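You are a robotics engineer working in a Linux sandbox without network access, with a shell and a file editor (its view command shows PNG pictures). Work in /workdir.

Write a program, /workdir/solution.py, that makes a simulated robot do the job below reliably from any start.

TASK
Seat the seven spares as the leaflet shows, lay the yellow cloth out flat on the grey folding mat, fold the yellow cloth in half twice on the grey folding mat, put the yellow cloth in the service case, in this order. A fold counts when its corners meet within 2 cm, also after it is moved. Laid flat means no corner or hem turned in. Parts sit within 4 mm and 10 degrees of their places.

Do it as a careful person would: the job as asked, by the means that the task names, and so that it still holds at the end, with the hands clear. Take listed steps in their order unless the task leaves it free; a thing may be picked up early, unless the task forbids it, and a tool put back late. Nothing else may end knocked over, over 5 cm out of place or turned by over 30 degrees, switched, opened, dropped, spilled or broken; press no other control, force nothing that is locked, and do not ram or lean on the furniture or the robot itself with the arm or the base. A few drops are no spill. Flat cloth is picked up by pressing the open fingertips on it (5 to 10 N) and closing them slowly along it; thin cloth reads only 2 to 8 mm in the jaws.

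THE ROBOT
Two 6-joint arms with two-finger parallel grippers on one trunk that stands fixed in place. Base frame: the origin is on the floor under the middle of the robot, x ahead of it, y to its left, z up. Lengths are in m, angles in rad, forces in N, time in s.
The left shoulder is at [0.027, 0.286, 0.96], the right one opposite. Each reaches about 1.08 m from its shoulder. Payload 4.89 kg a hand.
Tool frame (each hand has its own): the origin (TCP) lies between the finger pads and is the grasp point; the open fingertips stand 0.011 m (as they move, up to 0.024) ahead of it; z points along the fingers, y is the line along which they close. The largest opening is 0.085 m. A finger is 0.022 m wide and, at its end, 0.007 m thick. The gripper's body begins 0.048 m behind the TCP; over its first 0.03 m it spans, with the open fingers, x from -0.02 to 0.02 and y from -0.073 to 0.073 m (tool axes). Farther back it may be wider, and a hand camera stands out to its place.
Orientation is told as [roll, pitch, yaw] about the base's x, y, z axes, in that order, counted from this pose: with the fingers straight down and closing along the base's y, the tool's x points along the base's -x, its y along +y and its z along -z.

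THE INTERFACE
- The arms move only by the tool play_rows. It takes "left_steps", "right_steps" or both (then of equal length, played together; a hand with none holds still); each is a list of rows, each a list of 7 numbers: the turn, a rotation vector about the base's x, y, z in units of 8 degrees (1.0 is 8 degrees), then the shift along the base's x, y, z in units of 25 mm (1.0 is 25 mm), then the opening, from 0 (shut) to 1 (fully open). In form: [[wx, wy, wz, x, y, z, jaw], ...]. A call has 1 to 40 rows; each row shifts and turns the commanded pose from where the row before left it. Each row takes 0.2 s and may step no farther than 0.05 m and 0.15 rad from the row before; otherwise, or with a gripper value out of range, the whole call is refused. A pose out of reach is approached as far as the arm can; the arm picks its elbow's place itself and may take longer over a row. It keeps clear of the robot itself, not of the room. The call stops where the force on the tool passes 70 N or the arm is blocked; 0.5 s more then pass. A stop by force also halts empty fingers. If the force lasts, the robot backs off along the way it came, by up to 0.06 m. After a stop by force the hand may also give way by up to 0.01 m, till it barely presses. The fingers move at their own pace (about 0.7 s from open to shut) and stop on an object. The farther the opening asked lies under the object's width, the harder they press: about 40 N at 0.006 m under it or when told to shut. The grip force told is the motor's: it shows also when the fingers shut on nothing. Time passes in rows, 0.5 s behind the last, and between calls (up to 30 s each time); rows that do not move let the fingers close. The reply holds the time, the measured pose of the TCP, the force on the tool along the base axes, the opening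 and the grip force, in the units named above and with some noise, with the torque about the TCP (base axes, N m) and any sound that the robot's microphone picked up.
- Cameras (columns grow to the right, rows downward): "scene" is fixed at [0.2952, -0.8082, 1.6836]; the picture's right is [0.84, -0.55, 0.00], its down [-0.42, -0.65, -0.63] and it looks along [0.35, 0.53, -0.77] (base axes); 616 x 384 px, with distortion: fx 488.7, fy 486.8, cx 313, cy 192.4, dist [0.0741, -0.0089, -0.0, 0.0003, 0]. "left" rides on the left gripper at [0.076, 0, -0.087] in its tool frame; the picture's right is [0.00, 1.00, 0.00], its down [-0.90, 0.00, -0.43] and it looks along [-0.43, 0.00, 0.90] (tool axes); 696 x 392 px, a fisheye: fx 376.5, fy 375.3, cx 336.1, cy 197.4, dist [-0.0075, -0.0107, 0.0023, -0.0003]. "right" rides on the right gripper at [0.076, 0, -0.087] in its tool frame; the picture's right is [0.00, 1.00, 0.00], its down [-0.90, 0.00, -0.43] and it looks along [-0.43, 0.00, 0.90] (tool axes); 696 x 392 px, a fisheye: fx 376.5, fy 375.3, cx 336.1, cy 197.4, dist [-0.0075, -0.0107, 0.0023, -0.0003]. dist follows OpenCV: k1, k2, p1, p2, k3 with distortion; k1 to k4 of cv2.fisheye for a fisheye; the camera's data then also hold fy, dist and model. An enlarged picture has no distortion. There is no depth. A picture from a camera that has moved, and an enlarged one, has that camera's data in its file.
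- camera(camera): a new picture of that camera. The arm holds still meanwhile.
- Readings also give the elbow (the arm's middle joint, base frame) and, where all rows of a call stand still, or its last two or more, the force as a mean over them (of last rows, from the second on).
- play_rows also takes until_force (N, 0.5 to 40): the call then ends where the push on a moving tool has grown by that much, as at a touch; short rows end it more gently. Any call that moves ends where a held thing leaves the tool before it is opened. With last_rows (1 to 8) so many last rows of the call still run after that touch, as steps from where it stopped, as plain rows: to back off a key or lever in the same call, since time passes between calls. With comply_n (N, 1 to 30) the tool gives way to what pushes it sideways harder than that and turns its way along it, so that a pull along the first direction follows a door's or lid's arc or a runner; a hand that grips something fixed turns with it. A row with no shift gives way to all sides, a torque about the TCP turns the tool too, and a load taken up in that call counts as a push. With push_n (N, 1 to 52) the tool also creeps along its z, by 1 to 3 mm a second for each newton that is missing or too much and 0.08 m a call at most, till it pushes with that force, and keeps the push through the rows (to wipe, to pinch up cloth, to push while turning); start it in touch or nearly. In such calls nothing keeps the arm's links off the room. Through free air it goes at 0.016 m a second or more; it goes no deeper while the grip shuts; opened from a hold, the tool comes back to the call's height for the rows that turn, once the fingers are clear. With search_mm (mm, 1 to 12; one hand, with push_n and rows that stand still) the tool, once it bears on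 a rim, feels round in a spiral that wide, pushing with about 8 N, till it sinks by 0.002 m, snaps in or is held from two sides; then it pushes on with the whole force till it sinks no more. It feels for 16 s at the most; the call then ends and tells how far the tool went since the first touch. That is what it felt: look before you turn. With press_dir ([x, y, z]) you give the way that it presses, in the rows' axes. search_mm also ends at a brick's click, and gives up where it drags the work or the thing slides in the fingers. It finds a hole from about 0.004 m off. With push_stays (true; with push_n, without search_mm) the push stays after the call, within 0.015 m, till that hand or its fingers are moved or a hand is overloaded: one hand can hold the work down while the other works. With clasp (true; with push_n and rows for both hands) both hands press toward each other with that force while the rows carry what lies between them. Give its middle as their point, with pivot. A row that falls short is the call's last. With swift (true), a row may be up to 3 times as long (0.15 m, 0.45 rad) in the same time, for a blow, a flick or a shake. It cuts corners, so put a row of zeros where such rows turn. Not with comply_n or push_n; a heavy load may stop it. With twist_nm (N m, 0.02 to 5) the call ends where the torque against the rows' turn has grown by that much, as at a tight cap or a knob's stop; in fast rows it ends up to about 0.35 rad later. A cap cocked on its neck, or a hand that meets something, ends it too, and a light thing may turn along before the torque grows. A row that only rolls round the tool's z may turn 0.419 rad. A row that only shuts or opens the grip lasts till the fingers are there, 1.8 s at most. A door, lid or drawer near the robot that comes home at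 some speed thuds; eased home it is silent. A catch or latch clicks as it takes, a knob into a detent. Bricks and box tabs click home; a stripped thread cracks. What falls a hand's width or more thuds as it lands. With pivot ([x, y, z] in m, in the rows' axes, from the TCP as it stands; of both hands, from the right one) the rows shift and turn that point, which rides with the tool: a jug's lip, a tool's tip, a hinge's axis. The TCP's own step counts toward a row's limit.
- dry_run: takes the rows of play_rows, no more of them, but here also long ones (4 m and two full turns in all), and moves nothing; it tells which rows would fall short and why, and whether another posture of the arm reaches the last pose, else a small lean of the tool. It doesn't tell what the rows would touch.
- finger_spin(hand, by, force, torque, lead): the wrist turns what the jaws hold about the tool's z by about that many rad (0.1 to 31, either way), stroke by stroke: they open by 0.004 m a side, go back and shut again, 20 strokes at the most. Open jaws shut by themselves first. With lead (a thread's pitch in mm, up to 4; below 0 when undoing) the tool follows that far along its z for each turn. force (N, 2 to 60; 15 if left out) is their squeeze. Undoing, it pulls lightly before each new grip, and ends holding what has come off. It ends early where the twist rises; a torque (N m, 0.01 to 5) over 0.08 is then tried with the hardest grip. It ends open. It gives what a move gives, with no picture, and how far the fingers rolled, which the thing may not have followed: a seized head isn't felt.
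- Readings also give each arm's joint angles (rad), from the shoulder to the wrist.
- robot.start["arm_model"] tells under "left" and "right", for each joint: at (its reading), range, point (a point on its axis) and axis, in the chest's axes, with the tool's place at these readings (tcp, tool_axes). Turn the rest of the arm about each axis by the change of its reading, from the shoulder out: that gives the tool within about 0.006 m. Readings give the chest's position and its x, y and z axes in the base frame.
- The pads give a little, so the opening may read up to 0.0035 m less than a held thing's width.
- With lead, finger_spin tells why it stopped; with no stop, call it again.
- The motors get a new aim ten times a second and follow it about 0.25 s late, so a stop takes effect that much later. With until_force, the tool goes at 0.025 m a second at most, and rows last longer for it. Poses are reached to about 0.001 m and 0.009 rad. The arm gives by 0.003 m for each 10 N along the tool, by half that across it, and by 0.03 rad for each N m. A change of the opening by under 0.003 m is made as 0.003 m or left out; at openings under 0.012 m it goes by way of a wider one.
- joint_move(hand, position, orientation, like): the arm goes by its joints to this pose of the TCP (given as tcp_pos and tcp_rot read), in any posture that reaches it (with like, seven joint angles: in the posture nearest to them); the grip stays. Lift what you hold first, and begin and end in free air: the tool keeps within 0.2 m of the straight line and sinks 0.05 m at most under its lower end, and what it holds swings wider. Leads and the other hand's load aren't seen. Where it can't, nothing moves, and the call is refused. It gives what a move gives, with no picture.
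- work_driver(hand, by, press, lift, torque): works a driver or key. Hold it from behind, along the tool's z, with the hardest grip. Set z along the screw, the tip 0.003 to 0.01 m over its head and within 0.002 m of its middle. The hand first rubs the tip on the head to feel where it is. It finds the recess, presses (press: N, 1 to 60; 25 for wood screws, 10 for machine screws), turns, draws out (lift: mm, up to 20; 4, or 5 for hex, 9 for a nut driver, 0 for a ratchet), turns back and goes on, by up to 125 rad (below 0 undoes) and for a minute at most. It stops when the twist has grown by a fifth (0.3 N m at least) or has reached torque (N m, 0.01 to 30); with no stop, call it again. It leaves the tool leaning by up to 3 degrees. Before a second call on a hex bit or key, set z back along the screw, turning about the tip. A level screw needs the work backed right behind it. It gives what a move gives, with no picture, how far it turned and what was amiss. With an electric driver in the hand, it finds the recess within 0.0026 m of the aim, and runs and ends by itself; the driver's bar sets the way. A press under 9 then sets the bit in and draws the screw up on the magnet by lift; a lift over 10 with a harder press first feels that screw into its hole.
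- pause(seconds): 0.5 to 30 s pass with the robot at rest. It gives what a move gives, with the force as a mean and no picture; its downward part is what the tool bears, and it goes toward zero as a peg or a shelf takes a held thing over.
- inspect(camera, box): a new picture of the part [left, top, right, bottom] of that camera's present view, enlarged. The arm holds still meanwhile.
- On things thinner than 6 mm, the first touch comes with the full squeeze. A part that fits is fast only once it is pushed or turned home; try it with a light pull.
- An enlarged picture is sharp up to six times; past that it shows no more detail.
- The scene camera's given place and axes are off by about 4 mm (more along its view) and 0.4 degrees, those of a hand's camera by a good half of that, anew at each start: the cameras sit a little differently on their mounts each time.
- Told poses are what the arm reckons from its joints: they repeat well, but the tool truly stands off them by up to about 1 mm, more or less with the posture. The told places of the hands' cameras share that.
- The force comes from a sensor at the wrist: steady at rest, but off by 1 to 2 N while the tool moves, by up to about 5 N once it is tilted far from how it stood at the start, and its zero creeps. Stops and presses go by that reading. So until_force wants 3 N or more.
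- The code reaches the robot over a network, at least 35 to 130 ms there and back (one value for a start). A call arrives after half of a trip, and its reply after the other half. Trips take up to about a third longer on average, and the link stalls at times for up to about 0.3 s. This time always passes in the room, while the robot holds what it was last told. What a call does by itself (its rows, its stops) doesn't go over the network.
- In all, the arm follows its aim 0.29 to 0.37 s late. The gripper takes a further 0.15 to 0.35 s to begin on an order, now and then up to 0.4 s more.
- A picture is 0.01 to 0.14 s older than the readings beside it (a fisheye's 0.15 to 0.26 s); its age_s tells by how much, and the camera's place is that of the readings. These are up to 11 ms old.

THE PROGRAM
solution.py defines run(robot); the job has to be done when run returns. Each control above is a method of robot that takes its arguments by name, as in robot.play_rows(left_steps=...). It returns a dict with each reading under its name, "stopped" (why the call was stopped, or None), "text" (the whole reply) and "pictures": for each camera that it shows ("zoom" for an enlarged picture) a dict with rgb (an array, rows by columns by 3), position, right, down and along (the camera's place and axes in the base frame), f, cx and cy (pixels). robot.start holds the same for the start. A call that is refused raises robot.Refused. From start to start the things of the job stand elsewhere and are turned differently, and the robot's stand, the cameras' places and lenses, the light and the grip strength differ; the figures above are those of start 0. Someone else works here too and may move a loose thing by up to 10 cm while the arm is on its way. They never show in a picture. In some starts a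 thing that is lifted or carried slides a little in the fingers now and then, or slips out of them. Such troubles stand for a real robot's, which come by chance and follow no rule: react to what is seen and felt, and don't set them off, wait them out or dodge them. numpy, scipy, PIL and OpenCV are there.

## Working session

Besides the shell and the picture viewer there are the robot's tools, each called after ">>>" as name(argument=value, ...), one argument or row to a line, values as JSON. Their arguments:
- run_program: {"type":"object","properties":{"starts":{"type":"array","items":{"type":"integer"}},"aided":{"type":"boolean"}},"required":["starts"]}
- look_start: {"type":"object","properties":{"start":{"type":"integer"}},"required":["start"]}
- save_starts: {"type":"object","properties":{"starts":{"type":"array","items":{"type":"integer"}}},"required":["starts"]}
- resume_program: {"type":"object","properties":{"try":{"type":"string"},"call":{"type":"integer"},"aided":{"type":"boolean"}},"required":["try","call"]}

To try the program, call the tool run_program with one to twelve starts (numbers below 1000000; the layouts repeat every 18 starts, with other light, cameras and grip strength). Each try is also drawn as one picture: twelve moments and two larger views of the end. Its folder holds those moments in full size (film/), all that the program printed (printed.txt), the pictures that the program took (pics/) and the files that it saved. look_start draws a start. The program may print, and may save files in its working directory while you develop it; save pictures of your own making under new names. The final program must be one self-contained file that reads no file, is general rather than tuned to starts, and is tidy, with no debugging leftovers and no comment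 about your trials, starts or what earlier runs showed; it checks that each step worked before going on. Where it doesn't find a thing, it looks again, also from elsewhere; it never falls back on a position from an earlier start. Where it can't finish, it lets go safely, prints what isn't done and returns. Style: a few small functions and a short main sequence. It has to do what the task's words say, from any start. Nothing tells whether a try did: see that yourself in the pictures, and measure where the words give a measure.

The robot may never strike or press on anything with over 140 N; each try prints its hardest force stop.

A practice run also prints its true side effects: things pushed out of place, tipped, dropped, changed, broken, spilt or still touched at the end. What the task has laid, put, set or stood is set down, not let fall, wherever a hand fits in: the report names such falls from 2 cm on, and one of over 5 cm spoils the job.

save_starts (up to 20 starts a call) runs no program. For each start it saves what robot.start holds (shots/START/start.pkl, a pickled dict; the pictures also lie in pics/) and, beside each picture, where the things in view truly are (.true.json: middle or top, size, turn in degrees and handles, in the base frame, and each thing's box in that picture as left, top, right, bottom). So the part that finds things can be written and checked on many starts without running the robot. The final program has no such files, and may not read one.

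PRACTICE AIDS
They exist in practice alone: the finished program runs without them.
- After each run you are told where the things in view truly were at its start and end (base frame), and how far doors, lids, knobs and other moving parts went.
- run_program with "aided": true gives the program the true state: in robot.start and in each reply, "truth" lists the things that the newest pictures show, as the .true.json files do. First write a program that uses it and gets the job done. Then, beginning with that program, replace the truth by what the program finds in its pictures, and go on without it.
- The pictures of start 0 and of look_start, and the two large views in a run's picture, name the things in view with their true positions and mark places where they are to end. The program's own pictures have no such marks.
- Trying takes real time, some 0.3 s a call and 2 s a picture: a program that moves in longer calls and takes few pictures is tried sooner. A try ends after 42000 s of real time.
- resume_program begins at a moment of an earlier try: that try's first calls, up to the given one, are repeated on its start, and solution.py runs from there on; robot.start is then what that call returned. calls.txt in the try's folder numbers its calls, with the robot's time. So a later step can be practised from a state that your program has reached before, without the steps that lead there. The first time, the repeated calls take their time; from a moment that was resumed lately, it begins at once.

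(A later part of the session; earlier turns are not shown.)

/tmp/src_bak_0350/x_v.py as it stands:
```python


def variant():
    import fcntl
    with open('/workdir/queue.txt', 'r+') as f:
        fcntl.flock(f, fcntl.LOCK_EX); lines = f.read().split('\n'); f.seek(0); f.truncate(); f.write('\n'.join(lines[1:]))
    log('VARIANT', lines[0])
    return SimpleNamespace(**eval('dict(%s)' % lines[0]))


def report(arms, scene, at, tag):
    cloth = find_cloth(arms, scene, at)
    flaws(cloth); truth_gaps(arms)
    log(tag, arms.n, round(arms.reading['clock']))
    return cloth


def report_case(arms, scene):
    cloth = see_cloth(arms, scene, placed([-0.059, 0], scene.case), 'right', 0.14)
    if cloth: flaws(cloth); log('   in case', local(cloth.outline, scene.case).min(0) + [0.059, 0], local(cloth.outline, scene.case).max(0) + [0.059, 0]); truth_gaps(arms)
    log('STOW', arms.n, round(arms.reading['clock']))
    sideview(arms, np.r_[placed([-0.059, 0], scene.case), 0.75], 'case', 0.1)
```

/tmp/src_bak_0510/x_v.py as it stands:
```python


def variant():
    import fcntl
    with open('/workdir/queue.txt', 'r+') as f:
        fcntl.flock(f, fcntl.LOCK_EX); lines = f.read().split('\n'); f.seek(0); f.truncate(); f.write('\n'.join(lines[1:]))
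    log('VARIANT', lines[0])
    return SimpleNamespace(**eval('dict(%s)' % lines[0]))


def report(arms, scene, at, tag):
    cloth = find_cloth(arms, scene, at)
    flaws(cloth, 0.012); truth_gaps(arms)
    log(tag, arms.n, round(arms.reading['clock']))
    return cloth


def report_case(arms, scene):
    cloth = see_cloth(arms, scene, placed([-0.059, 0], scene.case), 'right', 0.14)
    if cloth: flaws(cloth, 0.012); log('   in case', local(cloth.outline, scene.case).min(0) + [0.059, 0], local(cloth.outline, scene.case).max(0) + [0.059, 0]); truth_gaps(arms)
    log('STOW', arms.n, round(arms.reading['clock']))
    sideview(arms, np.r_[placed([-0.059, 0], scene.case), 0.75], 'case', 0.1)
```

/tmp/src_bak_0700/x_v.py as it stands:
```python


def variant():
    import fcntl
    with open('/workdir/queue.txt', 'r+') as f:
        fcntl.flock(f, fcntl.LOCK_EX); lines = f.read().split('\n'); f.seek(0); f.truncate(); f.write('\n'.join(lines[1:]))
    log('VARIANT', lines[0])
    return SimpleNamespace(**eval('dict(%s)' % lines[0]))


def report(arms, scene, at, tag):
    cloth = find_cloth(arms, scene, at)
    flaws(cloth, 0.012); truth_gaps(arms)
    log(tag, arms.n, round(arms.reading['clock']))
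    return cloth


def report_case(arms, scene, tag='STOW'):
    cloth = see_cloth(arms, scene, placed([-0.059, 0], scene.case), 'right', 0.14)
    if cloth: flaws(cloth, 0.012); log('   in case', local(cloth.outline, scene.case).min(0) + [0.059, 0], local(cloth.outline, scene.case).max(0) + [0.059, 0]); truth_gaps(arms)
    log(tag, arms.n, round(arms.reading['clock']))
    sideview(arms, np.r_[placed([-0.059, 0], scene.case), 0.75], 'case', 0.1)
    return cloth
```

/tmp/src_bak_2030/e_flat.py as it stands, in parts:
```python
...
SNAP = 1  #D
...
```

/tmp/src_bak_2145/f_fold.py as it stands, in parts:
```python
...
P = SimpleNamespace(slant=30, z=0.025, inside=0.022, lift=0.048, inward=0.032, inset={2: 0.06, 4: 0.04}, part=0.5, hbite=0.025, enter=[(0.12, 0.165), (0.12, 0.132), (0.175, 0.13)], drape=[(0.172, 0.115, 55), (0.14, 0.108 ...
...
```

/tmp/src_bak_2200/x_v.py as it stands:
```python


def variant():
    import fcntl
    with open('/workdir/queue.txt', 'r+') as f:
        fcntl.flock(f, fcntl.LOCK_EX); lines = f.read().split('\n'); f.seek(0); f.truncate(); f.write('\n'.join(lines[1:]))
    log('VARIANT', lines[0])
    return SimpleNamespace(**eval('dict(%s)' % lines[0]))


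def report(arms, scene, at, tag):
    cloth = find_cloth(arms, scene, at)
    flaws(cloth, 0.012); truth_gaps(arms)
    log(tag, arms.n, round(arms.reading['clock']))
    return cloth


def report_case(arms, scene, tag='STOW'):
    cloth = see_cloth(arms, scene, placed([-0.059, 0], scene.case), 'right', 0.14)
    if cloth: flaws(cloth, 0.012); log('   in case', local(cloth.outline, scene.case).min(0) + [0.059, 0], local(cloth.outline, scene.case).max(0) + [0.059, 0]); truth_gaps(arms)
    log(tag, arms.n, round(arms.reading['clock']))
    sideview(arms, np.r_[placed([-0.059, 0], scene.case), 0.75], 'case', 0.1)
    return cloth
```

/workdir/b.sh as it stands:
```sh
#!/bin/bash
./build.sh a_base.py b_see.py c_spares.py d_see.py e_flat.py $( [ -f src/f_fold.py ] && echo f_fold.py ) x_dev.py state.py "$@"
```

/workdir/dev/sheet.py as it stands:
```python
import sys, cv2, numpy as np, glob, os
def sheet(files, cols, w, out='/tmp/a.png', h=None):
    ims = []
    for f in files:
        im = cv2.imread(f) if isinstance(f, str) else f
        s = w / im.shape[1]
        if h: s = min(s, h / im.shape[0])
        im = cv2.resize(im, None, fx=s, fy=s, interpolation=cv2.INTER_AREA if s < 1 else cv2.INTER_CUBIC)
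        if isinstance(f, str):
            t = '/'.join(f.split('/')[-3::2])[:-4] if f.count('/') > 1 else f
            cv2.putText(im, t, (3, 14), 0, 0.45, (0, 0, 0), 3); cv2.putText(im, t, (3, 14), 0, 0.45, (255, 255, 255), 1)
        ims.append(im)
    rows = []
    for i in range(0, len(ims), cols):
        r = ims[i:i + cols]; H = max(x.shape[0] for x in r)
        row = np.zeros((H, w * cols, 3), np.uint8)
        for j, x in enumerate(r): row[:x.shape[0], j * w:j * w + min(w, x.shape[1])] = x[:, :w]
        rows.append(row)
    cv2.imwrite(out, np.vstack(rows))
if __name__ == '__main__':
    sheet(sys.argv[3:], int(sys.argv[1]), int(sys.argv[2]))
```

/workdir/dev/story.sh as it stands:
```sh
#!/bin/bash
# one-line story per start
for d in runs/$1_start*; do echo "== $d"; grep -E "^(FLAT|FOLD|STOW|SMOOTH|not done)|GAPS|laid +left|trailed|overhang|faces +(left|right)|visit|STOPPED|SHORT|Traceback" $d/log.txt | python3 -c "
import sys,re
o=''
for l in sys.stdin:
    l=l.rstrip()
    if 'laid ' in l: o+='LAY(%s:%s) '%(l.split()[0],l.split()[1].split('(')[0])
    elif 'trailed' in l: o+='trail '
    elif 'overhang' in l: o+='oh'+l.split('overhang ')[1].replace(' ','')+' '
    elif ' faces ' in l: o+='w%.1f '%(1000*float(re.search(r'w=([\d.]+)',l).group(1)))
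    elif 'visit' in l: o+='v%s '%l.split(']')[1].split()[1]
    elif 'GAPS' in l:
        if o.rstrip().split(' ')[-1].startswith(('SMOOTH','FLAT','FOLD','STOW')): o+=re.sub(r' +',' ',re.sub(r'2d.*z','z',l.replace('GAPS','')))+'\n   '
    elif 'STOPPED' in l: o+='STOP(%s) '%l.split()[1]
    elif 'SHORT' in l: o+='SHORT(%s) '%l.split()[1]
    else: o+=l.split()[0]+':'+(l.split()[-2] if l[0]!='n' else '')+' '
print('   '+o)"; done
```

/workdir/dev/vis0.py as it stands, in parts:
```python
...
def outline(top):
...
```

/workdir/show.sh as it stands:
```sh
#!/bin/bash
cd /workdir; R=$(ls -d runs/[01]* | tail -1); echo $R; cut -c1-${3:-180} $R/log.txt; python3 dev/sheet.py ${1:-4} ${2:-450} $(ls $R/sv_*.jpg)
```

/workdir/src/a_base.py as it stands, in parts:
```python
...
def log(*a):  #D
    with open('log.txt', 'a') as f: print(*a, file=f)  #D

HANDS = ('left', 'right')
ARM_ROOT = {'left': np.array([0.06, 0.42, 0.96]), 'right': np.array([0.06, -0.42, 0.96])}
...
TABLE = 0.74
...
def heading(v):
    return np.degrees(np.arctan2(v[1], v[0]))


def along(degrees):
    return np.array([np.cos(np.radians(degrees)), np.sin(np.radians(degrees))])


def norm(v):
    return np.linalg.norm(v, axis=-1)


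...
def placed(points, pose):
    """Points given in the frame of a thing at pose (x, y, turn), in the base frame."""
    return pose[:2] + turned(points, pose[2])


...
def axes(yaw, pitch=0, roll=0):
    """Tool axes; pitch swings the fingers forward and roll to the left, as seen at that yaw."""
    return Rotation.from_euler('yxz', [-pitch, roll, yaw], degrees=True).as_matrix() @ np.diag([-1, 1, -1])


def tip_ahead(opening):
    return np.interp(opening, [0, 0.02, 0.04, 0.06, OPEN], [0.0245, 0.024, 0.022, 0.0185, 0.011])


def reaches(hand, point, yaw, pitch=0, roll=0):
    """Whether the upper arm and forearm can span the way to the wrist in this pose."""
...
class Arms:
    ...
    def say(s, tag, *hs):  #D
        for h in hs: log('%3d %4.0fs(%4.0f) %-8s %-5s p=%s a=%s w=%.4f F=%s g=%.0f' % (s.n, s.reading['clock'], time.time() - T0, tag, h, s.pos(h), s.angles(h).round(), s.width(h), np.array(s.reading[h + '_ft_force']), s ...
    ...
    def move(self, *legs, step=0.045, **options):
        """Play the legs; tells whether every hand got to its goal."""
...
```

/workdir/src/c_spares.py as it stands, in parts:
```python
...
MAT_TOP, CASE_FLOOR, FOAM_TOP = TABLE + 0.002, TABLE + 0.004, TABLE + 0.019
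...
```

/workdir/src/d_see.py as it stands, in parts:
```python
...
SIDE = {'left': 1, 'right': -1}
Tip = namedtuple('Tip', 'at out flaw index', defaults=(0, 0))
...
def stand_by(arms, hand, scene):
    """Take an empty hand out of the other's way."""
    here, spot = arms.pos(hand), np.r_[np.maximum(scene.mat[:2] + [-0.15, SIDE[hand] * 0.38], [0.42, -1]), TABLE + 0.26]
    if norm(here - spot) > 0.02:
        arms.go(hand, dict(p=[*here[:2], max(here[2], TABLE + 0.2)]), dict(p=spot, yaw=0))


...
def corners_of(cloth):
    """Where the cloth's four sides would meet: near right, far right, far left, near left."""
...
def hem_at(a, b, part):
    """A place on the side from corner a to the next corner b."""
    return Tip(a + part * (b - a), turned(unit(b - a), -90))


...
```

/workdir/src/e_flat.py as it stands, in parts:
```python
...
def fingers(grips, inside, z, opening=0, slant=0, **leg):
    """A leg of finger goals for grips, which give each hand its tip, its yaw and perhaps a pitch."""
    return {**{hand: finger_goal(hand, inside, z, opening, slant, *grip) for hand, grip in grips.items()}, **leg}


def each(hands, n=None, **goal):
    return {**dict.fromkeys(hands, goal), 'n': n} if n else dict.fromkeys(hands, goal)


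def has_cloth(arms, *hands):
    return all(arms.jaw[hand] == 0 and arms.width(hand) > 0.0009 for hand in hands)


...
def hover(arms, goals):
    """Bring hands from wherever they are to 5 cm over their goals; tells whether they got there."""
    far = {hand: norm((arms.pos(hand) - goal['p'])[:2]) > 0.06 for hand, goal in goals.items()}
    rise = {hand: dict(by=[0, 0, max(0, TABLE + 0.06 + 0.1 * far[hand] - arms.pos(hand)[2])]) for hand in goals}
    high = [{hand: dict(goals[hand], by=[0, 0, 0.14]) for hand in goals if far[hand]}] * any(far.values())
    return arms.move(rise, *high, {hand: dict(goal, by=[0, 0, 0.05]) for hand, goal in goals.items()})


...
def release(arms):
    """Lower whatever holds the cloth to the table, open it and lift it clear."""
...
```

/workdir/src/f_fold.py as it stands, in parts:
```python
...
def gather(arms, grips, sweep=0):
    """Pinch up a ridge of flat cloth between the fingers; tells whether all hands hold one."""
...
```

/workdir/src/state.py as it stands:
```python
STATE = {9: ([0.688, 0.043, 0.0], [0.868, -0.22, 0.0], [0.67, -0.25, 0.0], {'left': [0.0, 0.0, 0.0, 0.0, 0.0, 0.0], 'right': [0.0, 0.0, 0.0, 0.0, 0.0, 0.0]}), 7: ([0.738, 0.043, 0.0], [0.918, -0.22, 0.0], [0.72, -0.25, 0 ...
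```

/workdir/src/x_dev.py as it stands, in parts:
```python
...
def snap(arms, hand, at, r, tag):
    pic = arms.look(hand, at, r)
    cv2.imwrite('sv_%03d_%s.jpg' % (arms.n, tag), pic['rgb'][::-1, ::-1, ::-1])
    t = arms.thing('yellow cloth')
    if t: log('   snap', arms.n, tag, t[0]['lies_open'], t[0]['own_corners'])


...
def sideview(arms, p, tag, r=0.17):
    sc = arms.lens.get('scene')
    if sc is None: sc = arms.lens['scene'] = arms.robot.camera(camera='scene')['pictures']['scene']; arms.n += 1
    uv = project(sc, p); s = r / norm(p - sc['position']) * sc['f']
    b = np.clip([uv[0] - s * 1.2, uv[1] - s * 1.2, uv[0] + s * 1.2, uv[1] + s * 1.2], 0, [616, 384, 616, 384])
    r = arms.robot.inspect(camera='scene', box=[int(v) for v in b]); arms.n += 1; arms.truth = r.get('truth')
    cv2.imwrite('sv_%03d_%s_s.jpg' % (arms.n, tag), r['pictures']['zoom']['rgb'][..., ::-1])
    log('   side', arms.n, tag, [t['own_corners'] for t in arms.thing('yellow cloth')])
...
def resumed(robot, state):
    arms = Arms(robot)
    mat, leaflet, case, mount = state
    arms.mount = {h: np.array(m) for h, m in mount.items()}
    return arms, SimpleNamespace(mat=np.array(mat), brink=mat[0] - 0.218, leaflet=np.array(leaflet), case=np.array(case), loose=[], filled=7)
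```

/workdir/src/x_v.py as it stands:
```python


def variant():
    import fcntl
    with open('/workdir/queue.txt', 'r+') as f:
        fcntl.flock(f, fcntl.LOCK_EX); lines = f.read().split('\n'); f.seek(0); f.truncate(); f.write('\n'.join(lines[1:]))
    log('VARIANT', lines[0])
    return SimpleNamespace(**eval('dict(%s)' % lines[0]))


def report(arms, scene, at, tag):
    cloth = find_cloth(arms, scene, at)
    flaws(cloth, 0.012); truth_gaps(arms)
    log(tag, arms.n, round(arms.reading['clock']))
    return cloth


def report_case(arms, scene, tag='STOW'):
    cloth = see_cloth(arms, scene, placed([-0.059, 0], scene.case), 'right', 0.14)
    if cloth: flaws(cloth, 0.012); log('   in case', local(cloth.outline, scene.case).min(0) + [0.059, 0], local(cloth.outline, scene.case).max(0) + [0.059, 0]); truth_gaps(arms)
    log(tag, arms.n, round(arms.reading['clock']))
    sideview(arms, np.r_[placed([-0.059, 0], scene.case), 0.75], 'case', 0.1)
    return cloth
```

```bash
cd /workdir && python3 dev/stack.py 098 && bash dev/story.sh 098 2>/dev/null | cut -c1-260
```

```text
098_start57 flat z {'nl': 2, 'nr': 3, 'fl': 5, 'fr': 0}
   f1  left top-bot [-2  0] z 4 5   right top-bot [1 0] z 1 6
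   FOLD2 L1(-22,  8,z 4) L2(-12,  8,z 3) L3( 12, -8,z 0) L4(-10,  6,z 8) max 38 (38)
   STOW  L1(-62, 48,z 2) L2(-56, 50,z 0) L3( 56,-50,z 0) L4( 44,-50,z 4) max 152 (152)
098_start58 flat z {'nl': 1, 'nr': 1, 'fl': 1, 'fr': 0}
   f1  left top-bot [2 4] z 0 1   right top-bot [-1  3] z 0 2
   FOLD2 L1(-42,106,z 0) L2(-10, -2,z 0) L3( 10,  2,z12) L4(-44,108,z 1) max 118 (118)
   STOW  L1(-42,106,z-2) L2(-10, -2,z-2) L3( 10,  2,z10) L4(-44,108,z-1) max 118 (118)
098_start59 flat z {'nl': 6, 'nr': 0, 'fl': 6, 'fr': 3}
   f1  left top-bot [-1  4] z 0 9   right top-bot [-2  6] z 0 2
   FOLD2 L1(-15, -2,z 0) L2( -1, -4,z 3) L3(  1,  4,z 4) L4(-13,  0,z 7) max 17 (17)
   STOW  L1(-12, -1,z 0) L2( -1, -3,z 2) L3(  1,  3,z 3) L4(-12,  3,z 6) max 13 (13)
098_start61 flat z {'nl': 0, 'nr': 0, 'fl': 7, 'fr': 0}
   f1  left top-bot [1 2] z 0 1   right top-bot [1 1] z 0 2
   FOLD2 L1(-15,  4,z 1) L2(  0, -1,z 4) L3(  0,  1,z 6) L4( -4,  0,z 7) max 16 (15)
   STOW  L1(-17, 12,z 2) L2(  0, -1,z 3) L3(  0,  1,z 5) L4( -3, -3,z 6) max 21 (21)
098_start67 flat z {'nl': 1, 'nr': 0, 'fl': 2, 'fr': 1}
   f1  left top-bot [-2  4] z 0 1   right top-bot [-2  7] z 0 2
   FOLD2 L1(-16,  6,z 3) L2( -2, -6,z 0) L3(  2,  6,z 0) L4(  0, -2,z 3) max 19 (19)
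   STOW  L1(-16, 12,z 6) L2( -3, -2,z 0) L3(  3,  2,z 0) L4( -4,  0,z 3) max 22 (21)
098_start79 flat z {'nl': 0, 'nr': 0, 'fl': 11, 'fr': 0}
   f1  left top-bot [1 4] z 0 2   right top-bot [1 0] z 5 7
   FOLD2 L1(-11,  2,z 0) L2( -8,  9,z11) L3(  8, -9,z 7) L4(  2, -5,z 7) max 24 (24)
   STOW  L1(-16, 14,z 0) L2(-10, 12,z12) L3( 10,-12,z 5) L4( 10,-14,z 7) max 38 (37)
== runs/098_start56
   trail LAY(85:134s) oh[13,12] w1.6 w1.6 LAY(109:181s) v59 v11 v6 SMOOTH:141  [270, 257, 276, 255, 385, 363] z [0. 1. 0. 0.] 1.0
   oh[8,12] SHORT(150) SHORT(150) SHORT(151) SHORT(151) oh[13,16] SHORT(160) SHORT(160) SHORT(161) SHORT(161) oh[16,18] SHORT(170) SHORT(170) SHORT(171) SHORT(171) STOP(184) LAY(197:339s) v55 v43 v39 v56 v8 v5 SMOOTH:246  [220, 260, 276, 256, 352, 363] z [15. 
   oh[12,12] SHORT(255) SHORT(255) SHORT(256) SHORT(256) oh[16,16] SHORT(265) SHORT(265) SHORT(266) SHORT(266) oh[16,16] SHORT(275) SHORT(275) SHORT(276) SHORT(276) STOP(289) trail LAY(not:done) 
== runs/098_start57
   trail trail LAY(95:162s) oh[6,10] oh[14,14] w1.7 w2.3 LAY(127:218s) v23 STOP(137) SHORT(137) v8 SMOOTH:156  [273, 268, 272, 268, 387, 378] z [4. 0. 4. 1.] 0.99
   oh[12,11] w1.7 w1.7 LAY(174:323s) v5 SMOOTH:194  [272, 272, 276, 271, 389, 383] z [5. 2. 3. 0.] 1.0
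   FLAT:194  [272, 272, 276, 271, 389, 383] z [5. 2. 3. 0.] 1.0
   FOLD1:208  [272, 272, 5, 2, 272, 272] z [4. 1. 6. 5.] 0.53
   STOP(234) SHORT(234) FOLD2:247  [30, 12, 29, 9, 6, 38] z [3. 0. 8. 4.] 0.26
   STOW:268  [149, 144, 13, 7, 141, 153] z [2. 2. 6. 4.] 0.34
   not: 
== runs/098_start58
   trail LAY(75:126s) oh[14,2] oh[16,12] w8.1 w1.6 LAY(107:180s) v27 v9 SMOOTH:132  [274, 270, 276, 270, 384, 387] z [2. 1. 3. 0.] 0.99
   oh[9,9] w1.6 w1.6 LAY(150:265s) SMOOTH:158  [275, 272, 277, 274, 389, 387] z [1. 1. 0. 1.] 1.0
   FLAT:158  [275, 272, 277, 274, 389, 387] z [1. 1. 0. 1.] 1.0
   FOLD1:172  [4, 5, 277, 276, 280, 273] z [0. 2. 1. 0.] 0.5
   FOLD2:207  [119, 114, 2, 24, 117, 115] z [12. 1. 0. 0.] 0.32
   STOW:223  [119, 114, 2, 24, 117, 115] z [12. 1. 0. 0.] 0.32
   not: 
== runs/098_start59
   trail LAY(75:124s) oh[7,7] oh[17,15] w1.5 w1.5 LAY(107:181s) v24 v5 v7 SMOOTH:138  [270, 262, 274, 259, 386, 367] z [0. 3. 0. 0.] 1.0
   oh[10,12] w1.5 w1.5 LAY(156:278s) v21 SMOOTH:171  [271, 272, 276, 269, 388, 382] z [3. 0. 6. 6.] 1.0
   FLAT:171  [271, 272, 276, 269, 388, 382] z [3. 0. 6. 6.] 1.0
   FOLD1:185  [271, 273, 7, 10, 277, 267] z [9. 2. 0. 0.] 0.51
   FOLD2:220  [8, 7, 15, 14, 18, 13] z [0. 7. 4. 3.] 0.26
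   STOW:241  [7, 6, 13, 11, 14, 13] z [2. 8. 5. 4.] 0.24
   not: 
== runs/098_start61
   trail LAY(75:132s) oh[7,11] oh[16,18] w10.0 w1.9 LAY(107:186s) v8 SMOOTH:125  [274, 271, 274, 274, 388, 385] z [0. 0. 0. 5.] 1.0
   oh[11,12] w1.5 w1.5 LAY(143:256s) SMOOTH:151  [277, 273, 274, 273, 388, 388] z [0. 0. 7. 0.] 1.0
   FLAT:151  [277, 273, 274, 273, 388, 388] z [0. 0. 7. 0.] 1.0
   FOLD1:165  [2, 2, 274, 275, 273, 276] z [2. 0. 0. 1.] 0.51
   FOLD2:203  [4, 16, 3, 13, 5, 16] z [7. 6. 4. 1.] 0.27
   STOW:224  [5, 21, 3, 21, 5, 20] z [8. 7. 5. 4.] 0.27
   not: 
== runs/098_start67
   trail LAY(75:120s) oh[11,11] w1.5 w1.5 LAY(99:164s) v38 v8 v6 v5 SMOOTH:139  [269, 272, 275, 265, 381, 383] z [7. 3. 0. 0.] 1.0
   oh[11,11] w1.5 w1.5 LAY(157:285s) SMOOTH:165  [273, 273, 276, 268, 387, 384] z [1. 0. 1. 2.] 1.0
   FLAT:165  [273, 273, 276, 268, 387, 384] z [1. 0. 1. 2.] 1.0
   FOLD1:179  [271, 274, 8, 5, 278, 267] z [1. 2. 0. 0.] 0.5
   FOLD2:214  [18, 12, 8, 19, 19, 5] z [3. 3. 0. 0.] 0.26
   STOW:235  [17, 8, 8, 21, 22, 4] z [8. 5. 2. 2.] 0.27
   not: 
== runs/098_start68
   trail LAY(75:129s) oh[6,8] oh[14,15] SHORT(98) SHORT(98) SHORT(99) SHORT(99) oh[16,16] SHORT(108) SHORT(108) SHORT(109) SHORT(109) LAY(130:223s) oh[8,5] oh[16,14] SHORT(153) SHORT(153) SHORT(154) SHORT(154) oh[20,17] SHORT(163) SHORT(163) SHORT(164) SHORT(1
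   SHORT(298) trail LAY(320:590s) STOP(335) STOP(342) LAY(354:659s) LAY(not:done) 
== runs/098_start72
   trail trail trail trail LAY(148:273s) trail LAY(178:346s) STOP(195) LAY(196:383s) trail trail trail trail LAY(302:596s) oh[6,4] oh[11,12] w2.1 w2.1 LAY(334:656s) LAY(not:done) 
== runs/098_start73
   trail trail trail trail trail LAY(158:286s) oh[13,9] w1.7 w1.7 LAY(182:334s) v8 v8 SMOOTH:211  [267, 262, 267, 274, 376, 381] z [ 0. 8. 11. 6.] 0.99
   oh[16,16] w0.0 w2.0 oh[13,18] w0.0 w2.0 oh[12,18] w0.0 w1.7 LAY(288:522s) v39 v41 STOP(301) SHORT(301) v45 v76 v49 v9 v17 v6 v9 SMOOTH:349  [273, 262, 222, 215, 348, 343] z [ 5. 0. 17. 8.] 0.9
   oh[12,9] w1.7 w1.7 LAY(367:707s) LAY(not:done) 
== runs/098_start74
   trail LAY(75:127s) oh[14,-1] oh[16,8] w1.5 w1.5 LAY(107:186s) v14 v41 v9 v6 SMOOTH:143  [273, 271, 256, 269, 384, 372] z [1. 3. 0. 9.] 0.98
   oh[-1,-1] oh[6,12] oh[10,16] w1.5 w1.5 LAY(177:320s) v33 SMOOTH:192  [274, 255, 276, 254, 388, 360] z [0. 0. 0. 0.] 0.98
   oh[0,6] oh[9,15] SHORT(209) SHORT(209) SHORT(210) SHORT(210) oh[13,17] SHORT(219) SHORT(219) SHORT(220) SHORT(220) STOP(232) LAY(274:488s) oh[2,12] oh[9,15] w1.5 w1.5 LAY(306:542s) v17 v32 SMOOTH:327  [258, 258, 259, 261, 383, 350] z [0. 0. 0. 0.] 0.98
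   oh[3,0] oh[10,12] w1.5 w1.5 LAY(353:634s) LAY(not:done) 
== runs/098_start79
   trail LAY(75:131s) LAY(95:172s) oh[5,12] oh[18,17] w3.0 w1.9 LAY(127:233s) v37 v20 SMOOTH:152  [273, 275, 267, 278, 388, 384] z [0. 6. 0. 0.] 0.99
   oh[-1,11] oh[10,16] w1.5 w1.9 LAY(178:326s) v9 v7 SMOOTH:203  [276, 269, 268, 278, 383, 388] z [ 0. 0. 11. 0.] 1.0
   FLAT:203  [276, 269, 268, 278, 383, 388] z [ 0. 0. 11. 0.] 1.0
   FOLD1:217  [2, 5, 272, 276, 272, 276] z [7. 5. 0. 2.] 0.5
   STOP(236) FOLD2:256  [7, 13, 24, 16, 18, 23] z [ 7. 7. 11. 0.] 0.28
   STOW:277  [3, 14, 31, 38, 32, 36] z [ 9. 7. 14. 2.] 0.28
   not: 
== runs/098_start86
   STOP(65) trail trail trail LAY(129:234s) oh[12,9] SHORT(144) SHORT(144) SHORT(145) SHORT(145) oh[18,15] SHORT(154) SHORT(154) SHORT(155) SHORT(155) oh[18,17] SHORT(164) SHORT(164) SHORT(165) SHORT(165) STOP(181) LAY(193:342s) oh[12,10] SHORT(208) SHORT(208)
   oh[12,20] SHORT(330) SHORT(330) SHORT(331) SHORT(331) oh[14,20] SHORT(340) SHORT(340) SHORT(341) SHORT(341) oh[14,20] SHORT(350) SHORT(350) SHORT(351) SHORT(351) LAY(not:done) 
```

```bash
cd /workdir && cp -r src /tmp/src_bak_2240 && cat dev/env.py && cat > /tmp/reach.py <<'EOF'
exec(open('dev/env.py').read())
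mats = {0:(0.688,-0.007),1:(0.788,0.143),2:(0.638,0.143),3:(0.788,0.093),4:(0.738,-0.007),5:(0.688,0.093),7:(0.738,0.043),8:(0.788,-0.007),9:(0.688,0.043),13:(0.738,0.193),14:(0.688,0.193),17:(0.488,0.143)}
def ok(hand, x, y, z, side, slant, pitch):
    fr = axes(0, pitch, -side*slant)
    return reaches(hand, np.r_[x, y, MAT_TOP+z] - fr[:,2]*0.0245 + [0,0,0.02], 0, pitch, -side*slant)
for k,(mx,my) in mats.items():
    out=[]
    for far in HANDS:
        near = HANDS[far=='left']
        for side in 1,-1:
            best=None
            for c in np.arange(0.02,0.15,0.02) if side>0 else np.arange(-0.09,0.036,0.02):
                path=[(0.19,0.15,25),(0.1,0.072,25),(0.023,0.014,45),(-0.014,0.03,45)]
                def need(hand,x,xp):
                    return next((p for p in range(0,50) if ok(hand,xp,my,0.04,1,0,p) and all(ok(hand,x,my+c-side*i,z,side,s,p) for i,z,s in path)),99)
                p=(need(far,mx-0.035+0.127,mx+0.127),need(near,mx-0.035-0.127,mx-0.127))
                if best is None or max(p)<=max(best[0]) and side<0 and max(p)<max(best[0]) or max(p)<max(best[0]): best=(p,round(c,2))
            out.append('%s%+d %-16s'%(far[0],side,best[0]+(float(best[1]),)))
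    print('%2d'%k,(mx,my),' | '.join(out))
EOF
python3 /tmp/reach.py
```

```text
import sys, glob, pickle, json, re, cv2, numpy as np
sys.path.insert(0,'dev'); from sheet import sheet
_src=''.join(open('src/'+f).read() for f in ('a_base.py','b_see.py','c_spares.py','d_see.py')).replace("with open('log.txt', 'a') as f: print(*a, file=f)", 'pass')
exec(_src)
def scene_of(r):
    m=pickle.load(open(r+'/scene.pkl','rb')); return SimpleNamespace(mat=m[0],leaflet=m[1],case=m[2],loose=[],filled=7), m[3]
def pic_of(r,n,mount):
    j=json.load(open(r+'/pics/%03d_zoom.json'%n)); p={k:np.array(v) if isinstance(v,list) else v for k,v in j.items()}
    p['rgb']=cv2.imread(r+'/pics/%03d_zoom.png'%n)[...,::-1]; return trued(p,mount)
def zooms(r): return sorted(int(x.split('/')[-1][:3]) for x in glob.glob(r+'/pics/*_zoom.json'))
 0 (0.688, -0.007) l+1 (0, 0, 0.02)     | l-1 (10, 0, 0.03)    | r+1 (16, 0, 0.02)    | r-1 (0, 0, -0.09)   
 1 (0.788, 0.143) l+1 (1, 23, 0.02)    | l-1 (8, 0, 0.03)     | r+1 (99, 0, 0.02)    | r-1 (39, 0, -0.09)  
 2 (0.638, 0.143) l+1 (0, 3, 0.02)     | l-1 (0, 0, -0.09)    | r+1 (37, 0, 0.02)    | r-1 (1, 0, -0.09)   
 3 (0.788, 0.093) l+1 (5, 12, 0.02)    | l-1 (14, 0, 0.03)    | r+1 (99, 0, 0.02)    | r-1 (27, 0, -0.09)  
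 4 (0.738, -0.007) l+1 (3, 0, 0.06)     | l-1 (19, 0, 0.03)    | r+1 (24, 0, 0.02)    | r-1 (2, 1, -0.09)   
 5 (0.688, 0.093) l+1 (0, 0, 0.02)     | l-1 (0, 0, 0.01)     | r+1 (34, 0, 0.02)    | r-1 (4, 0, -0.09)   
 7 (0.738, 0.043) l+1 (0, 0, 0.02)     | l-1 (11, 0, 0.03)    | r+1 (33, 0, 0.02)    | r-1 (7, 0, -0.09)   
 8 (0.788, -0.007) l+1 (14, 0, 0.06)    | l-1 (28, 0, 0.03)    | r+1 (34, 0, 0.02)    | r-1 (12, 9, -0.09)  
 9 (0.688, 0.043) l+1 (0, 0, 0.02)     | l-1 (3, 0, 0.03)     | r+1 (25, 0, 0.02)    | r-1 (0, 0, -0.09)   
13 (0.738, 0.193) l+1 (0, 29, 0.02)    | l-1 (0, 0, -0.03)    | r+1 (99, 0, 0.02)    | r-1 (36, 0, -0.09)  
14 (0.688, 0.193) l+1 (0, 24, 0.02)    | l-1 (0, 0, -0.09)    | r+1 (99, 0, 0.02)    | r-1 (22, 0, -0.09)  
17 (0.488, 0.143) l+1 (0, 0, 0.02)     | l-1 (0, 0, -0.09)    | r+1 (18, 0, 0.02)    | r-1 (0, 0, -0.09)   
```

```bash
cd /workdir && cat > src/x_g.py <<'EOF'


def drape_side(arms, scene, grips, side):
    span = grips['left'][0].at - grips['right'][0].at
    start, turn = grips['right'][0].at + span / 2, heading(span)
    end = scene.mat[:2] + [-0.03, 0.03 if side > 0 else np.clip(0.8 * (scene.mat[0] - 0.75), -0.07, 0.03)]
    run_up = 0.195

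    def line(part, middle):
        return {hand: (Tip(middle + SIDE[hand] * norm(span) / 2 * along(part * turn), along(90 * side + part * turn)),
                       yaw - (1 - part) * turn, *pitch) for hand, (_, yaw, *pitch) in grips.items()}

    arms.move(fingers(line(1, start), 0, 0.04), fingers(line(1, start), 0, 0.15), step=0.015)
    arms.say('up', *HANDS)
    arms.move(fingers(line(0, end), run_up, 0.15, 0, P.slant), step=0.02)
    if has_cloth(arms, *HANDS):
        crease = line(0, end)
        path = (run_up - 0.02, 0.135, P.slant), (0.65 * run_up, 0.1, P.slant), (0.09, 0.068, P.slant), (0.055, 0.04, 32), (0.023, 0.014, 45)
        arms.move(*[fingers(crease, inside, z, 0, slant) for inside, z, slant in path], step=0.015)
        arms.say('draped', *HANDS)
        arms.move(fingers(crease, 0.023, 0.014, 0.04, 45, n=4), each(HANDS, 5), fingers(crease, -0.014, 0.014, 0.04, 45, n=5),
                  each(HANDS, 3), each(HANDS, 3, by=[0, 0, 0.04]))


def fold_side(arms, scene, cloth, side):
    near_right, far_right, far_left, near_left = corners_of(cloth)
    far, near = (far_right + far_left) / 2, (near_right + near_left) / 2
    yaw = heading(far - near)
    pitch = np.clip((norm(scene.mat[:2] - ARM_ROOT['left'][:2]) - 0.77) * 200, 0, 20)
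    grips = {hand: (hem_at(far, near, 0.5 - P.span * s), yaw, pitch) for hand, s in SIDE.items()}
    if gather(arms, grips, P.sweep):
        drape_side(arms, scene, grips, side)


def tow(arms, hand, start, goal, opening, z, push):
    """Poses (x, y, turn) of the outer fingertip; turn is the way in which that lies from the other."""
    def at(part, z, **leg):
        pose = start + part * (goal - start)
        return fingers({hand: (Tip(pose[:2], along(pose[2])), pose[2] - 90)}, 0, z, opening, **leg)

    if not hover(arms, at(0, z)):
        return False
    arms.move(at(0, z + 0.012, step=0.02), at(0, z, n=3))
    count = int(max(norm((goal - start)[:2]) / 0.01, abs(goal[2] - start[2]) / 3)) + 3
    arms.move(each([hand], 4), at(1, z, n=count), each([hand], 2), push_n=push)
    arms.say('towed', hand)
    if SNAP > 1: snap(arms, hand, np.r_[goal[:2], 0.75], 0.06, 'tow')
    arms.move(each([hand], 3, by=[0, 0, 0.06]))
    return True


def pair_grip(x, z, ys, slant, splay, **goal):
    return {hand: dict(p=[x, y, TABLE + z] - tip_ahead(0) * axes(-90 * SIDE[hand], splay, slant * SIDE[hand])[:, 2],
                       yaw=-90 * SIDE[hand], tilt=(splay, slant * SIDE[hand]), **goal) for hand, y in ys.items()}


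def scoop(arms, scene, ys, slant, splay, thick=0.):
    def at(x, z, n=None, **goal):
        return dict(pair_grip(scene.brink + x - 0.00015 * splay, z + thick / 2, ys, slant, splay, **goal), n=n)

    hover(arms, pair_grip(scene.brink - 0.025, 0.0, ys, slant, splay, w=0.05))
    if arms.move(at(-0.025, -0.004, w=0.05), step=0.025):
        arms.move(at(0.003, -0.002, w=0.05), step=0.012, until_force=8)
        arms.move(at(0.003, 0, 3, w=0.03), each(ys, 2), at(0, 0.005, 5, w=0.012 + thick), at(-0.001, 0.0065, 1), each(ys, w=0), each(ys, 2))
        arms.say('faces', *ys)
        for h, y in ys.items(): snap(arms, h, np.r_[scene.brink, y, 0.75], 0.05, 'faces')
        return has_cloth(arms, *ys)


def fold_over(arms, scene, ys, slant, splay, far):
    def at(x, z, slant, **goal):
        return pair_grip(x, z, ys, slant, splay, **goal)

    b, end, y = scene.brink, far - P.short, np.mean(list(ys.values()))
    c = (b + end) / 2
    arms.move(at(b + 0.012, 0.035, slant), at(b + 0.05, 0.08, slant * 0.6), at(c, P.top, slant * 0.2), step=0.012)
    arms.say('top', *ys); sideview(arms, np.r_[c, y, 0.78], 'top', 0.15)
    arms.move(at(c + 0.055, 0.075, -P.lean / 3), at(end - 0.02, 0.04, -P.lean * 0.7), at(end, P.low, -P.lean), step=0.012)
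    arms.say('over', *ys); sideview(arms, np.r_[c + 0.06, y, 0.76], 'over', 0.12)
    for h, y in ys.items(): snap(arms, h, np.r_[end, y, 0.75], 0.05, 'over')
    arms.move(each(ys, w=0.06), each(ys, 3), each(ys, 3, by=[0, 0, 0.05]))
EOF
cat > src/m_g1.py <<'EOF'


def run(robot):
    try:
        vars(P).update(dict(op='1tf', hang=0.021, face=45, push=3, splay=20, short=0.021, top=0.1, lean=20, low=0.016, side=1, inside=0.006, gap=0.06), **vars(variant()))
        arms, scene = resumed(robot, STATE[P.s])
        cloth = report(arms, scene, placed([-0.03, 0], scene.mat), 'START')
        if '1' in P.op:
            fold_side(arms, scene, cloth, P.side); release(arms)
            cloth = report(arms, scene, placed([-0.03, 0], scene.mat), 'FOLD1')
            sideview(arms, np.r_[cloth.outline.mean(0), 0.75], 'f1', 0.17)
        if 't' in P.op:
            nr, fr, fl, nl = corners_of(cloth)
            near, far = (nl, fl) if P.side > 0 else (nr, fr)
            start = np.r_[placed([-0.03, P.side * P.inside], np.r_[near, heading(near - far)]), heading(near - far) % 360]
            x = scene.brink - P.hang + 0.03
            goal = np.array([x, start[1] + P.side * 0.4 * (start[0] - x), 180])
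            stand_by(arms, 'left', scene)
            tow(arms, 'right', start, goal, P.gap, 0.005, P.push)
            cloth = report(arms, scene, goal[:2] + [0.12, -0.07 * P.side], 'TOWED')
            sideview(arms, np.r_[cloth.outline.mean(0), 0.75], 'tow', 0.17)
        if 'f' in P.op:
            nr, fr, fl, nl = corners_of(cloth); log('   corners', nr, fr, fl, nl)
            ys = dict(left=nl[1] - 0.016, right=nr[1] + 0.016)
            if scoop(arms, scene, ys, P.face, P.splay, 0.002):
                fold_over(arms, scene, ys, P.face, P.splay, (fr[0] + fl[0]) / 2)
            release(arms)
            cloth = report(arms, scene, np.r_[scene.brink + 0.19, (nl[1] + nr[1]) / 2], 'FOLD2')
            sideview(arms, np.r_[cloth.outline.mean(0), 0.75], 'f2', 0.1)
        r = robot.dry_run(left_steps=[[0, 0, 0, -8, 0, -10, 1], [0, 0, 0, -8, 0, 0, 1]]); log({k: v for k, v in r.items()})
        r = robot.dry_run(left_steps=[[0, 0, 0, -1, 0, -1, 1]]); log({k: v for k, v in r.items()})
    except Exception:
        import traceback; log(traceback.format_exc()); print('BUG')
EOF
./b.sh x_v.py x_g.py m_g1.py && echo "s=61, op='1tf'" > queue.txt
```

```text
1797 solution.py
```

>>> resume_program(
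  try="098_start61",
  call=151,
  aided=true,
)

```text
start 61: the program ran to its end; ended at 365 s after 46 calls; force stops 0; side effects: none; picture: runs/100_start61/film.png
truly, at the start (base frame, m): oil bottle middle [0.706, -0.586, 0.782], turned 12.0 degrees; grease pot middle [0.834, -0.428, 0.762], turned 146.0 degrees; filter cartridge middle [0.678, -0.408, 0.764], turned -180.0 degrees; spare relay middle [0.714, -0.457, 0.762], turned 127.0 degrees; shock absorber middle [0.579, -0.393, 0.77], turned -14.0 degrees; suction cup middle [0.63, -0.455, 0.761], turned 70.0 degrees; suction cup middle [0.784, -0.562, 0.761], turned -161.0 degrees; yellow cloth middle [0.682, 0.306, 0.756], its own corners [[0.669, 0.399, 0.741], [0.664, 0.311, 0.741], [0.666, 0.165, 0.743], [0.779, 0.339, 0.741]], 31% lying open; grey folding mat top [0.738, 0.043, 0.742], turned -90.0 degrees; case top [0.661, -0.25, 0.744], turned -90.0 degrees; service case middle [0.72, -0.25, 0.752], turned -90.0 degrees
truly, at the end (base frame, m): oil bottle middle [0.706, -0.586, 0.782], turned 12.0 degrees; grease pot middle [0.834, -0.428, 0.762], turned 146.0 degrees; filter cartridge middle [0.678, -0.408, 0.764], turned -180.0 degrees; spare relay middle [0.714, -0.457, 0.762], turned 127.0 degrees; shock absorber middle [0.579, -0.393, 0.77], turned -14.0 degrees; suction cup middle [0.63, -0.455, 0.761], turned 70.0 degrees; suction cup middle [0.784, -0.562, 0.761], turned -161.0 degrees; yellow cloth middle [0.664, 0.021, 0.746], its own corners [[0.522, -0.049, 0.741], [0.556, -0.064, 0.743], [0.816, -0.022, 0.743], [0.796, -0.026, 0.745]], 50% lying open; grey folding mat top [0.738, 0.043, 0.742], turned -90.0 degrees; case top [0.661, -0.25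, 0.744], turned -90.0 degrees; service case middle [0.72, -0.25, 0.752], turned -90.0 degrees
```

```bash
cd /workdir && ./show.sh 4 450 900
```

```text
runs/100_start61
VARIANT s=61, op='1tf'
   cloth 5 left area 1.02 1.0 [[0.585, -0.097, 0.743], [0.587, 0.18, 0.743], [0.861, 0.176, 0.75], [0.858, -0.097, 0.743]]
   flaws [] sides [0.2767 0.2741 0.2776 0.2759] diag [0.391 0.39 ]
   GAPS [277, 273, 274, 273, 388, 388] 2d [277, 273, 274, 273, 388, 388] z [0. 0. 7. 0.] 1.0
START 5 278
  9  290s( 419) gathered left  p=[0.8479 0.0401 0.7821] a=[-1.  1.  0.] w=0.0022 F=[ 0.2  0.  -0.6] g=29
  9  290s( 419) gathered right p=[0.5934 0.0431 0.783 ] a=[-1.  1. -0.] w=0.0022 F=[-0.2 -0.1 -1.5] g=30
 10  292s( 426) up       left  p=[0.8489 0.041  0.9173] a=[-1.  1. -0.] w=0.0022 F=[ 0.   0.3 -0.3] g=30
 10  292s( 426) up       right p=[0.5938 0.0443 0.9169] a=[-1.  1. -0.] w=0.0022 F=[ 0.   0.4 -0.7] g=30
 12  299s( 446) draped   left  p=[0.834  0.0679 0.7781] a=[  0.   1. -45.] w=0.0022 F=[ 1.   0.6 -1.3] g=30
 12  299s( 446) draped   right p=[0.5795 0.0674 0.7776] a=[  0.   1. -45.] w=0.0022 F=[-0.9  0.1  0.1] g=30
   cloth 17 left area 0.52 0.51 [[0.57, -0.073, 0.745], [0.573, -0.071, 0.743], [0.846, -0.071, 0.743], [0.845, -0.073, 0.744]]
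   flaws [] sides [0.2783 0.1387 0.2783 0.1379] diag [0.311 0.311]
   GAPS [4, 2, 273, 275, 276, 272] 2d [4, 2, 273, 275, 276, 272] z [2. 0. 0. 1.] 0.51
FOLD1 17 313
   side 19 f1 [[[0.57, -0.073, 0.745], [0.573, -0.071, 0.743], [0.846, -0.071, 0.743], [0.845, -0.073, 0.744]]]
 23  326s( 481) towed    right p=[0.5586 0.0877 0.7622] a=[90. -0. -0.] w=0.0603 F=[ 2.6 -0.9  3.8] g=2
   cloth 28 left area 0.50 0.5 [[0.523, -0.049, 0.741], [0.556, -0.064, 0.743], [0.816, -0.022, 0.743], [0.796, -0.026, 0.745]]
   flaws [([0.521, -0.066], -131, 52)] sides [0.301  0.1289 0.2639 0.1387] diag [0.313 0.311]
   GAPS [36, 20, 263, 274, 294, 243] 2d [36, 20, 263, 274, 294, 243] z [-2.  0.  0.  2.] 0.5
TOWED 28 336
   side 29 tow [[[0.523, -0.049, 0.741], [0.556, -0.064, 0.743], [0.816, -0.022, 0.743], [0.796, -0.026, 0.745]]]
   corners [ 0.5179 -0.0696] [ 0.8159 -0.0271] [0.7828 0.0975] [0.5205 0.0691]
 33  348s( 501) faces    left  p=[0.4986 0.061  0.7633] a=[-90.  20.  44.] w=0.0000 F=[ 1.9  0.5 -2.5] g=24
 33  348s( 501) faces    right p=[ 0.4988 -0.0623  0.7635] a=[ 90.  20. -45.] w=0.0000 F=[ 1.2  0.3 -2. ] g=22
   snap 35 faces 0.5 [[0.523, -0.05, 0.741], [0.556, -0.064, 0.743], [0.816, -0.022, 0.743], [0.796, -0.026, 0.745]]
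   snap 37 faces 0.5 [[0.523, -0.05, 0.741], [0.556, -0.064, 0.743], [0.816, -0.022, 0.743], [0.796, -0.026, 0.745]]
   cloth 43 left area 0.50 0.5 [[0.522, -0.049, 0.741], [0.556, -0.064, 0.743], [0.816, -0.022, 0.743], [0.796, -0.026, 0.745]]
   flaws [([0.522, -0.066], -131, 52)] sides [0.3001 0.1294 0.2635 0.1386] diag [0.313 0.31 ]
   GAPS [37, 20, 263, 275, 295, 243] 2d [37, 20, 263, 275, 295, 243] z [-2.  0.  0.  2.] 0.5
FOLD2 43 365
   side 44 f2 [[[0.522, -0.049, 0.741], [0.556, -0.064, 0.743], [0.816, -0.022, 0.743], [0.796, -0.026, 0.745]]]
{'stopped': None, 'text': 'every row is in reach', 'every row is in reach': '', 'truth': [{'name': 'oil bottle', 'centre': [0.706, -0.586, 0.782], 'size': [0.03, 0.03, 0.085], 'yaw': 12.0, 'tilt': 0, 'foot_top_z': [0.74, 0.825]}, {'name': 'grease pot', 'centre': [0.834, -0.428, 0.762], 'size': [0.04, 0.04, 0.045], 'yaw': 146.0, 'tilt': 0, 'foot_top_z': [0.74, 0.785]}, {'name': 'filter cartridge', 'centre': [0.678, -0.408, 0.764], 'size': [0.024, 0.024, 0.049], 'yaw': -180.0, 'tilt': 0, 'foot_top_z': [0.74, 0.789]}, {'name': 'spare relay', 'centre': [0.714, -0.457, 0.762], 'size': [0.028, 0.028, 0.044], 'yaw': 127.0, 'tilt': 0, 'foot_top_z': [0.74, 0.784]}, {'name': 'shock absorber', 'centre': [0.579, -0.393, 0.77], 'size': [0.02, 0.02, 0.061], 'yaw': -14.0, 'tilt': 0, 'foot_top_z': [0.74, 0.801]}, {'name': 'suction cup', 'centre': [0.63, -0.455, 0.761], 'size': [0.03, 0.03, 0.043], 'yaw'
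{'stopped': None, 'text': 'every row is in reach', 'every row is in reach': '', 'truth': [{'name': 'oil bottle', 'centre': [0.706, -0.586, 0.782], 'size': [0.03, 0.03, 0.085], 'yaw': 12.0, 'tilt': 0, 'foot_top_z': [0.74, 0.825]}, {'name': 'grease pot', 'centre': [0.834, -0.428, 0.762], 'size': [0.04, 0.04, 0.045], 'yaw': 146.0, 'tilt': 0, 'foot_top_z': [0.74, 0.785]}, {'name': 'filter cartridge', 'centre': [0.678, -0.408, 0.764], 'size': [0.024, 0.024, 0.049], 'yaw': -180.0, 'tilt': 0, 'foot_top_z': [0.74, 0.789]}, {'name': 'spare relay', 'centre': [0.714, -0.457, 0.762], 'size': [0.028, 0.028, 0.044], 'yaw': 127.0, 'tilt': 0, 'foot_top_z': [0.74, 0.784]}, {'name': 'shock absorber', 'centre': [0.579, -0.393, 0.77], 'size': [0.02, 0.02, 0.061], 'yaw': -14.0, 'tilt': 0, 'foot_top_z': [0.74, 0.801]}, {'name': 'suction cup', 'centre': [0.63, -0.455, 0.761], 'size': [0.03, 0.03, 0.043], 'yaw'
```

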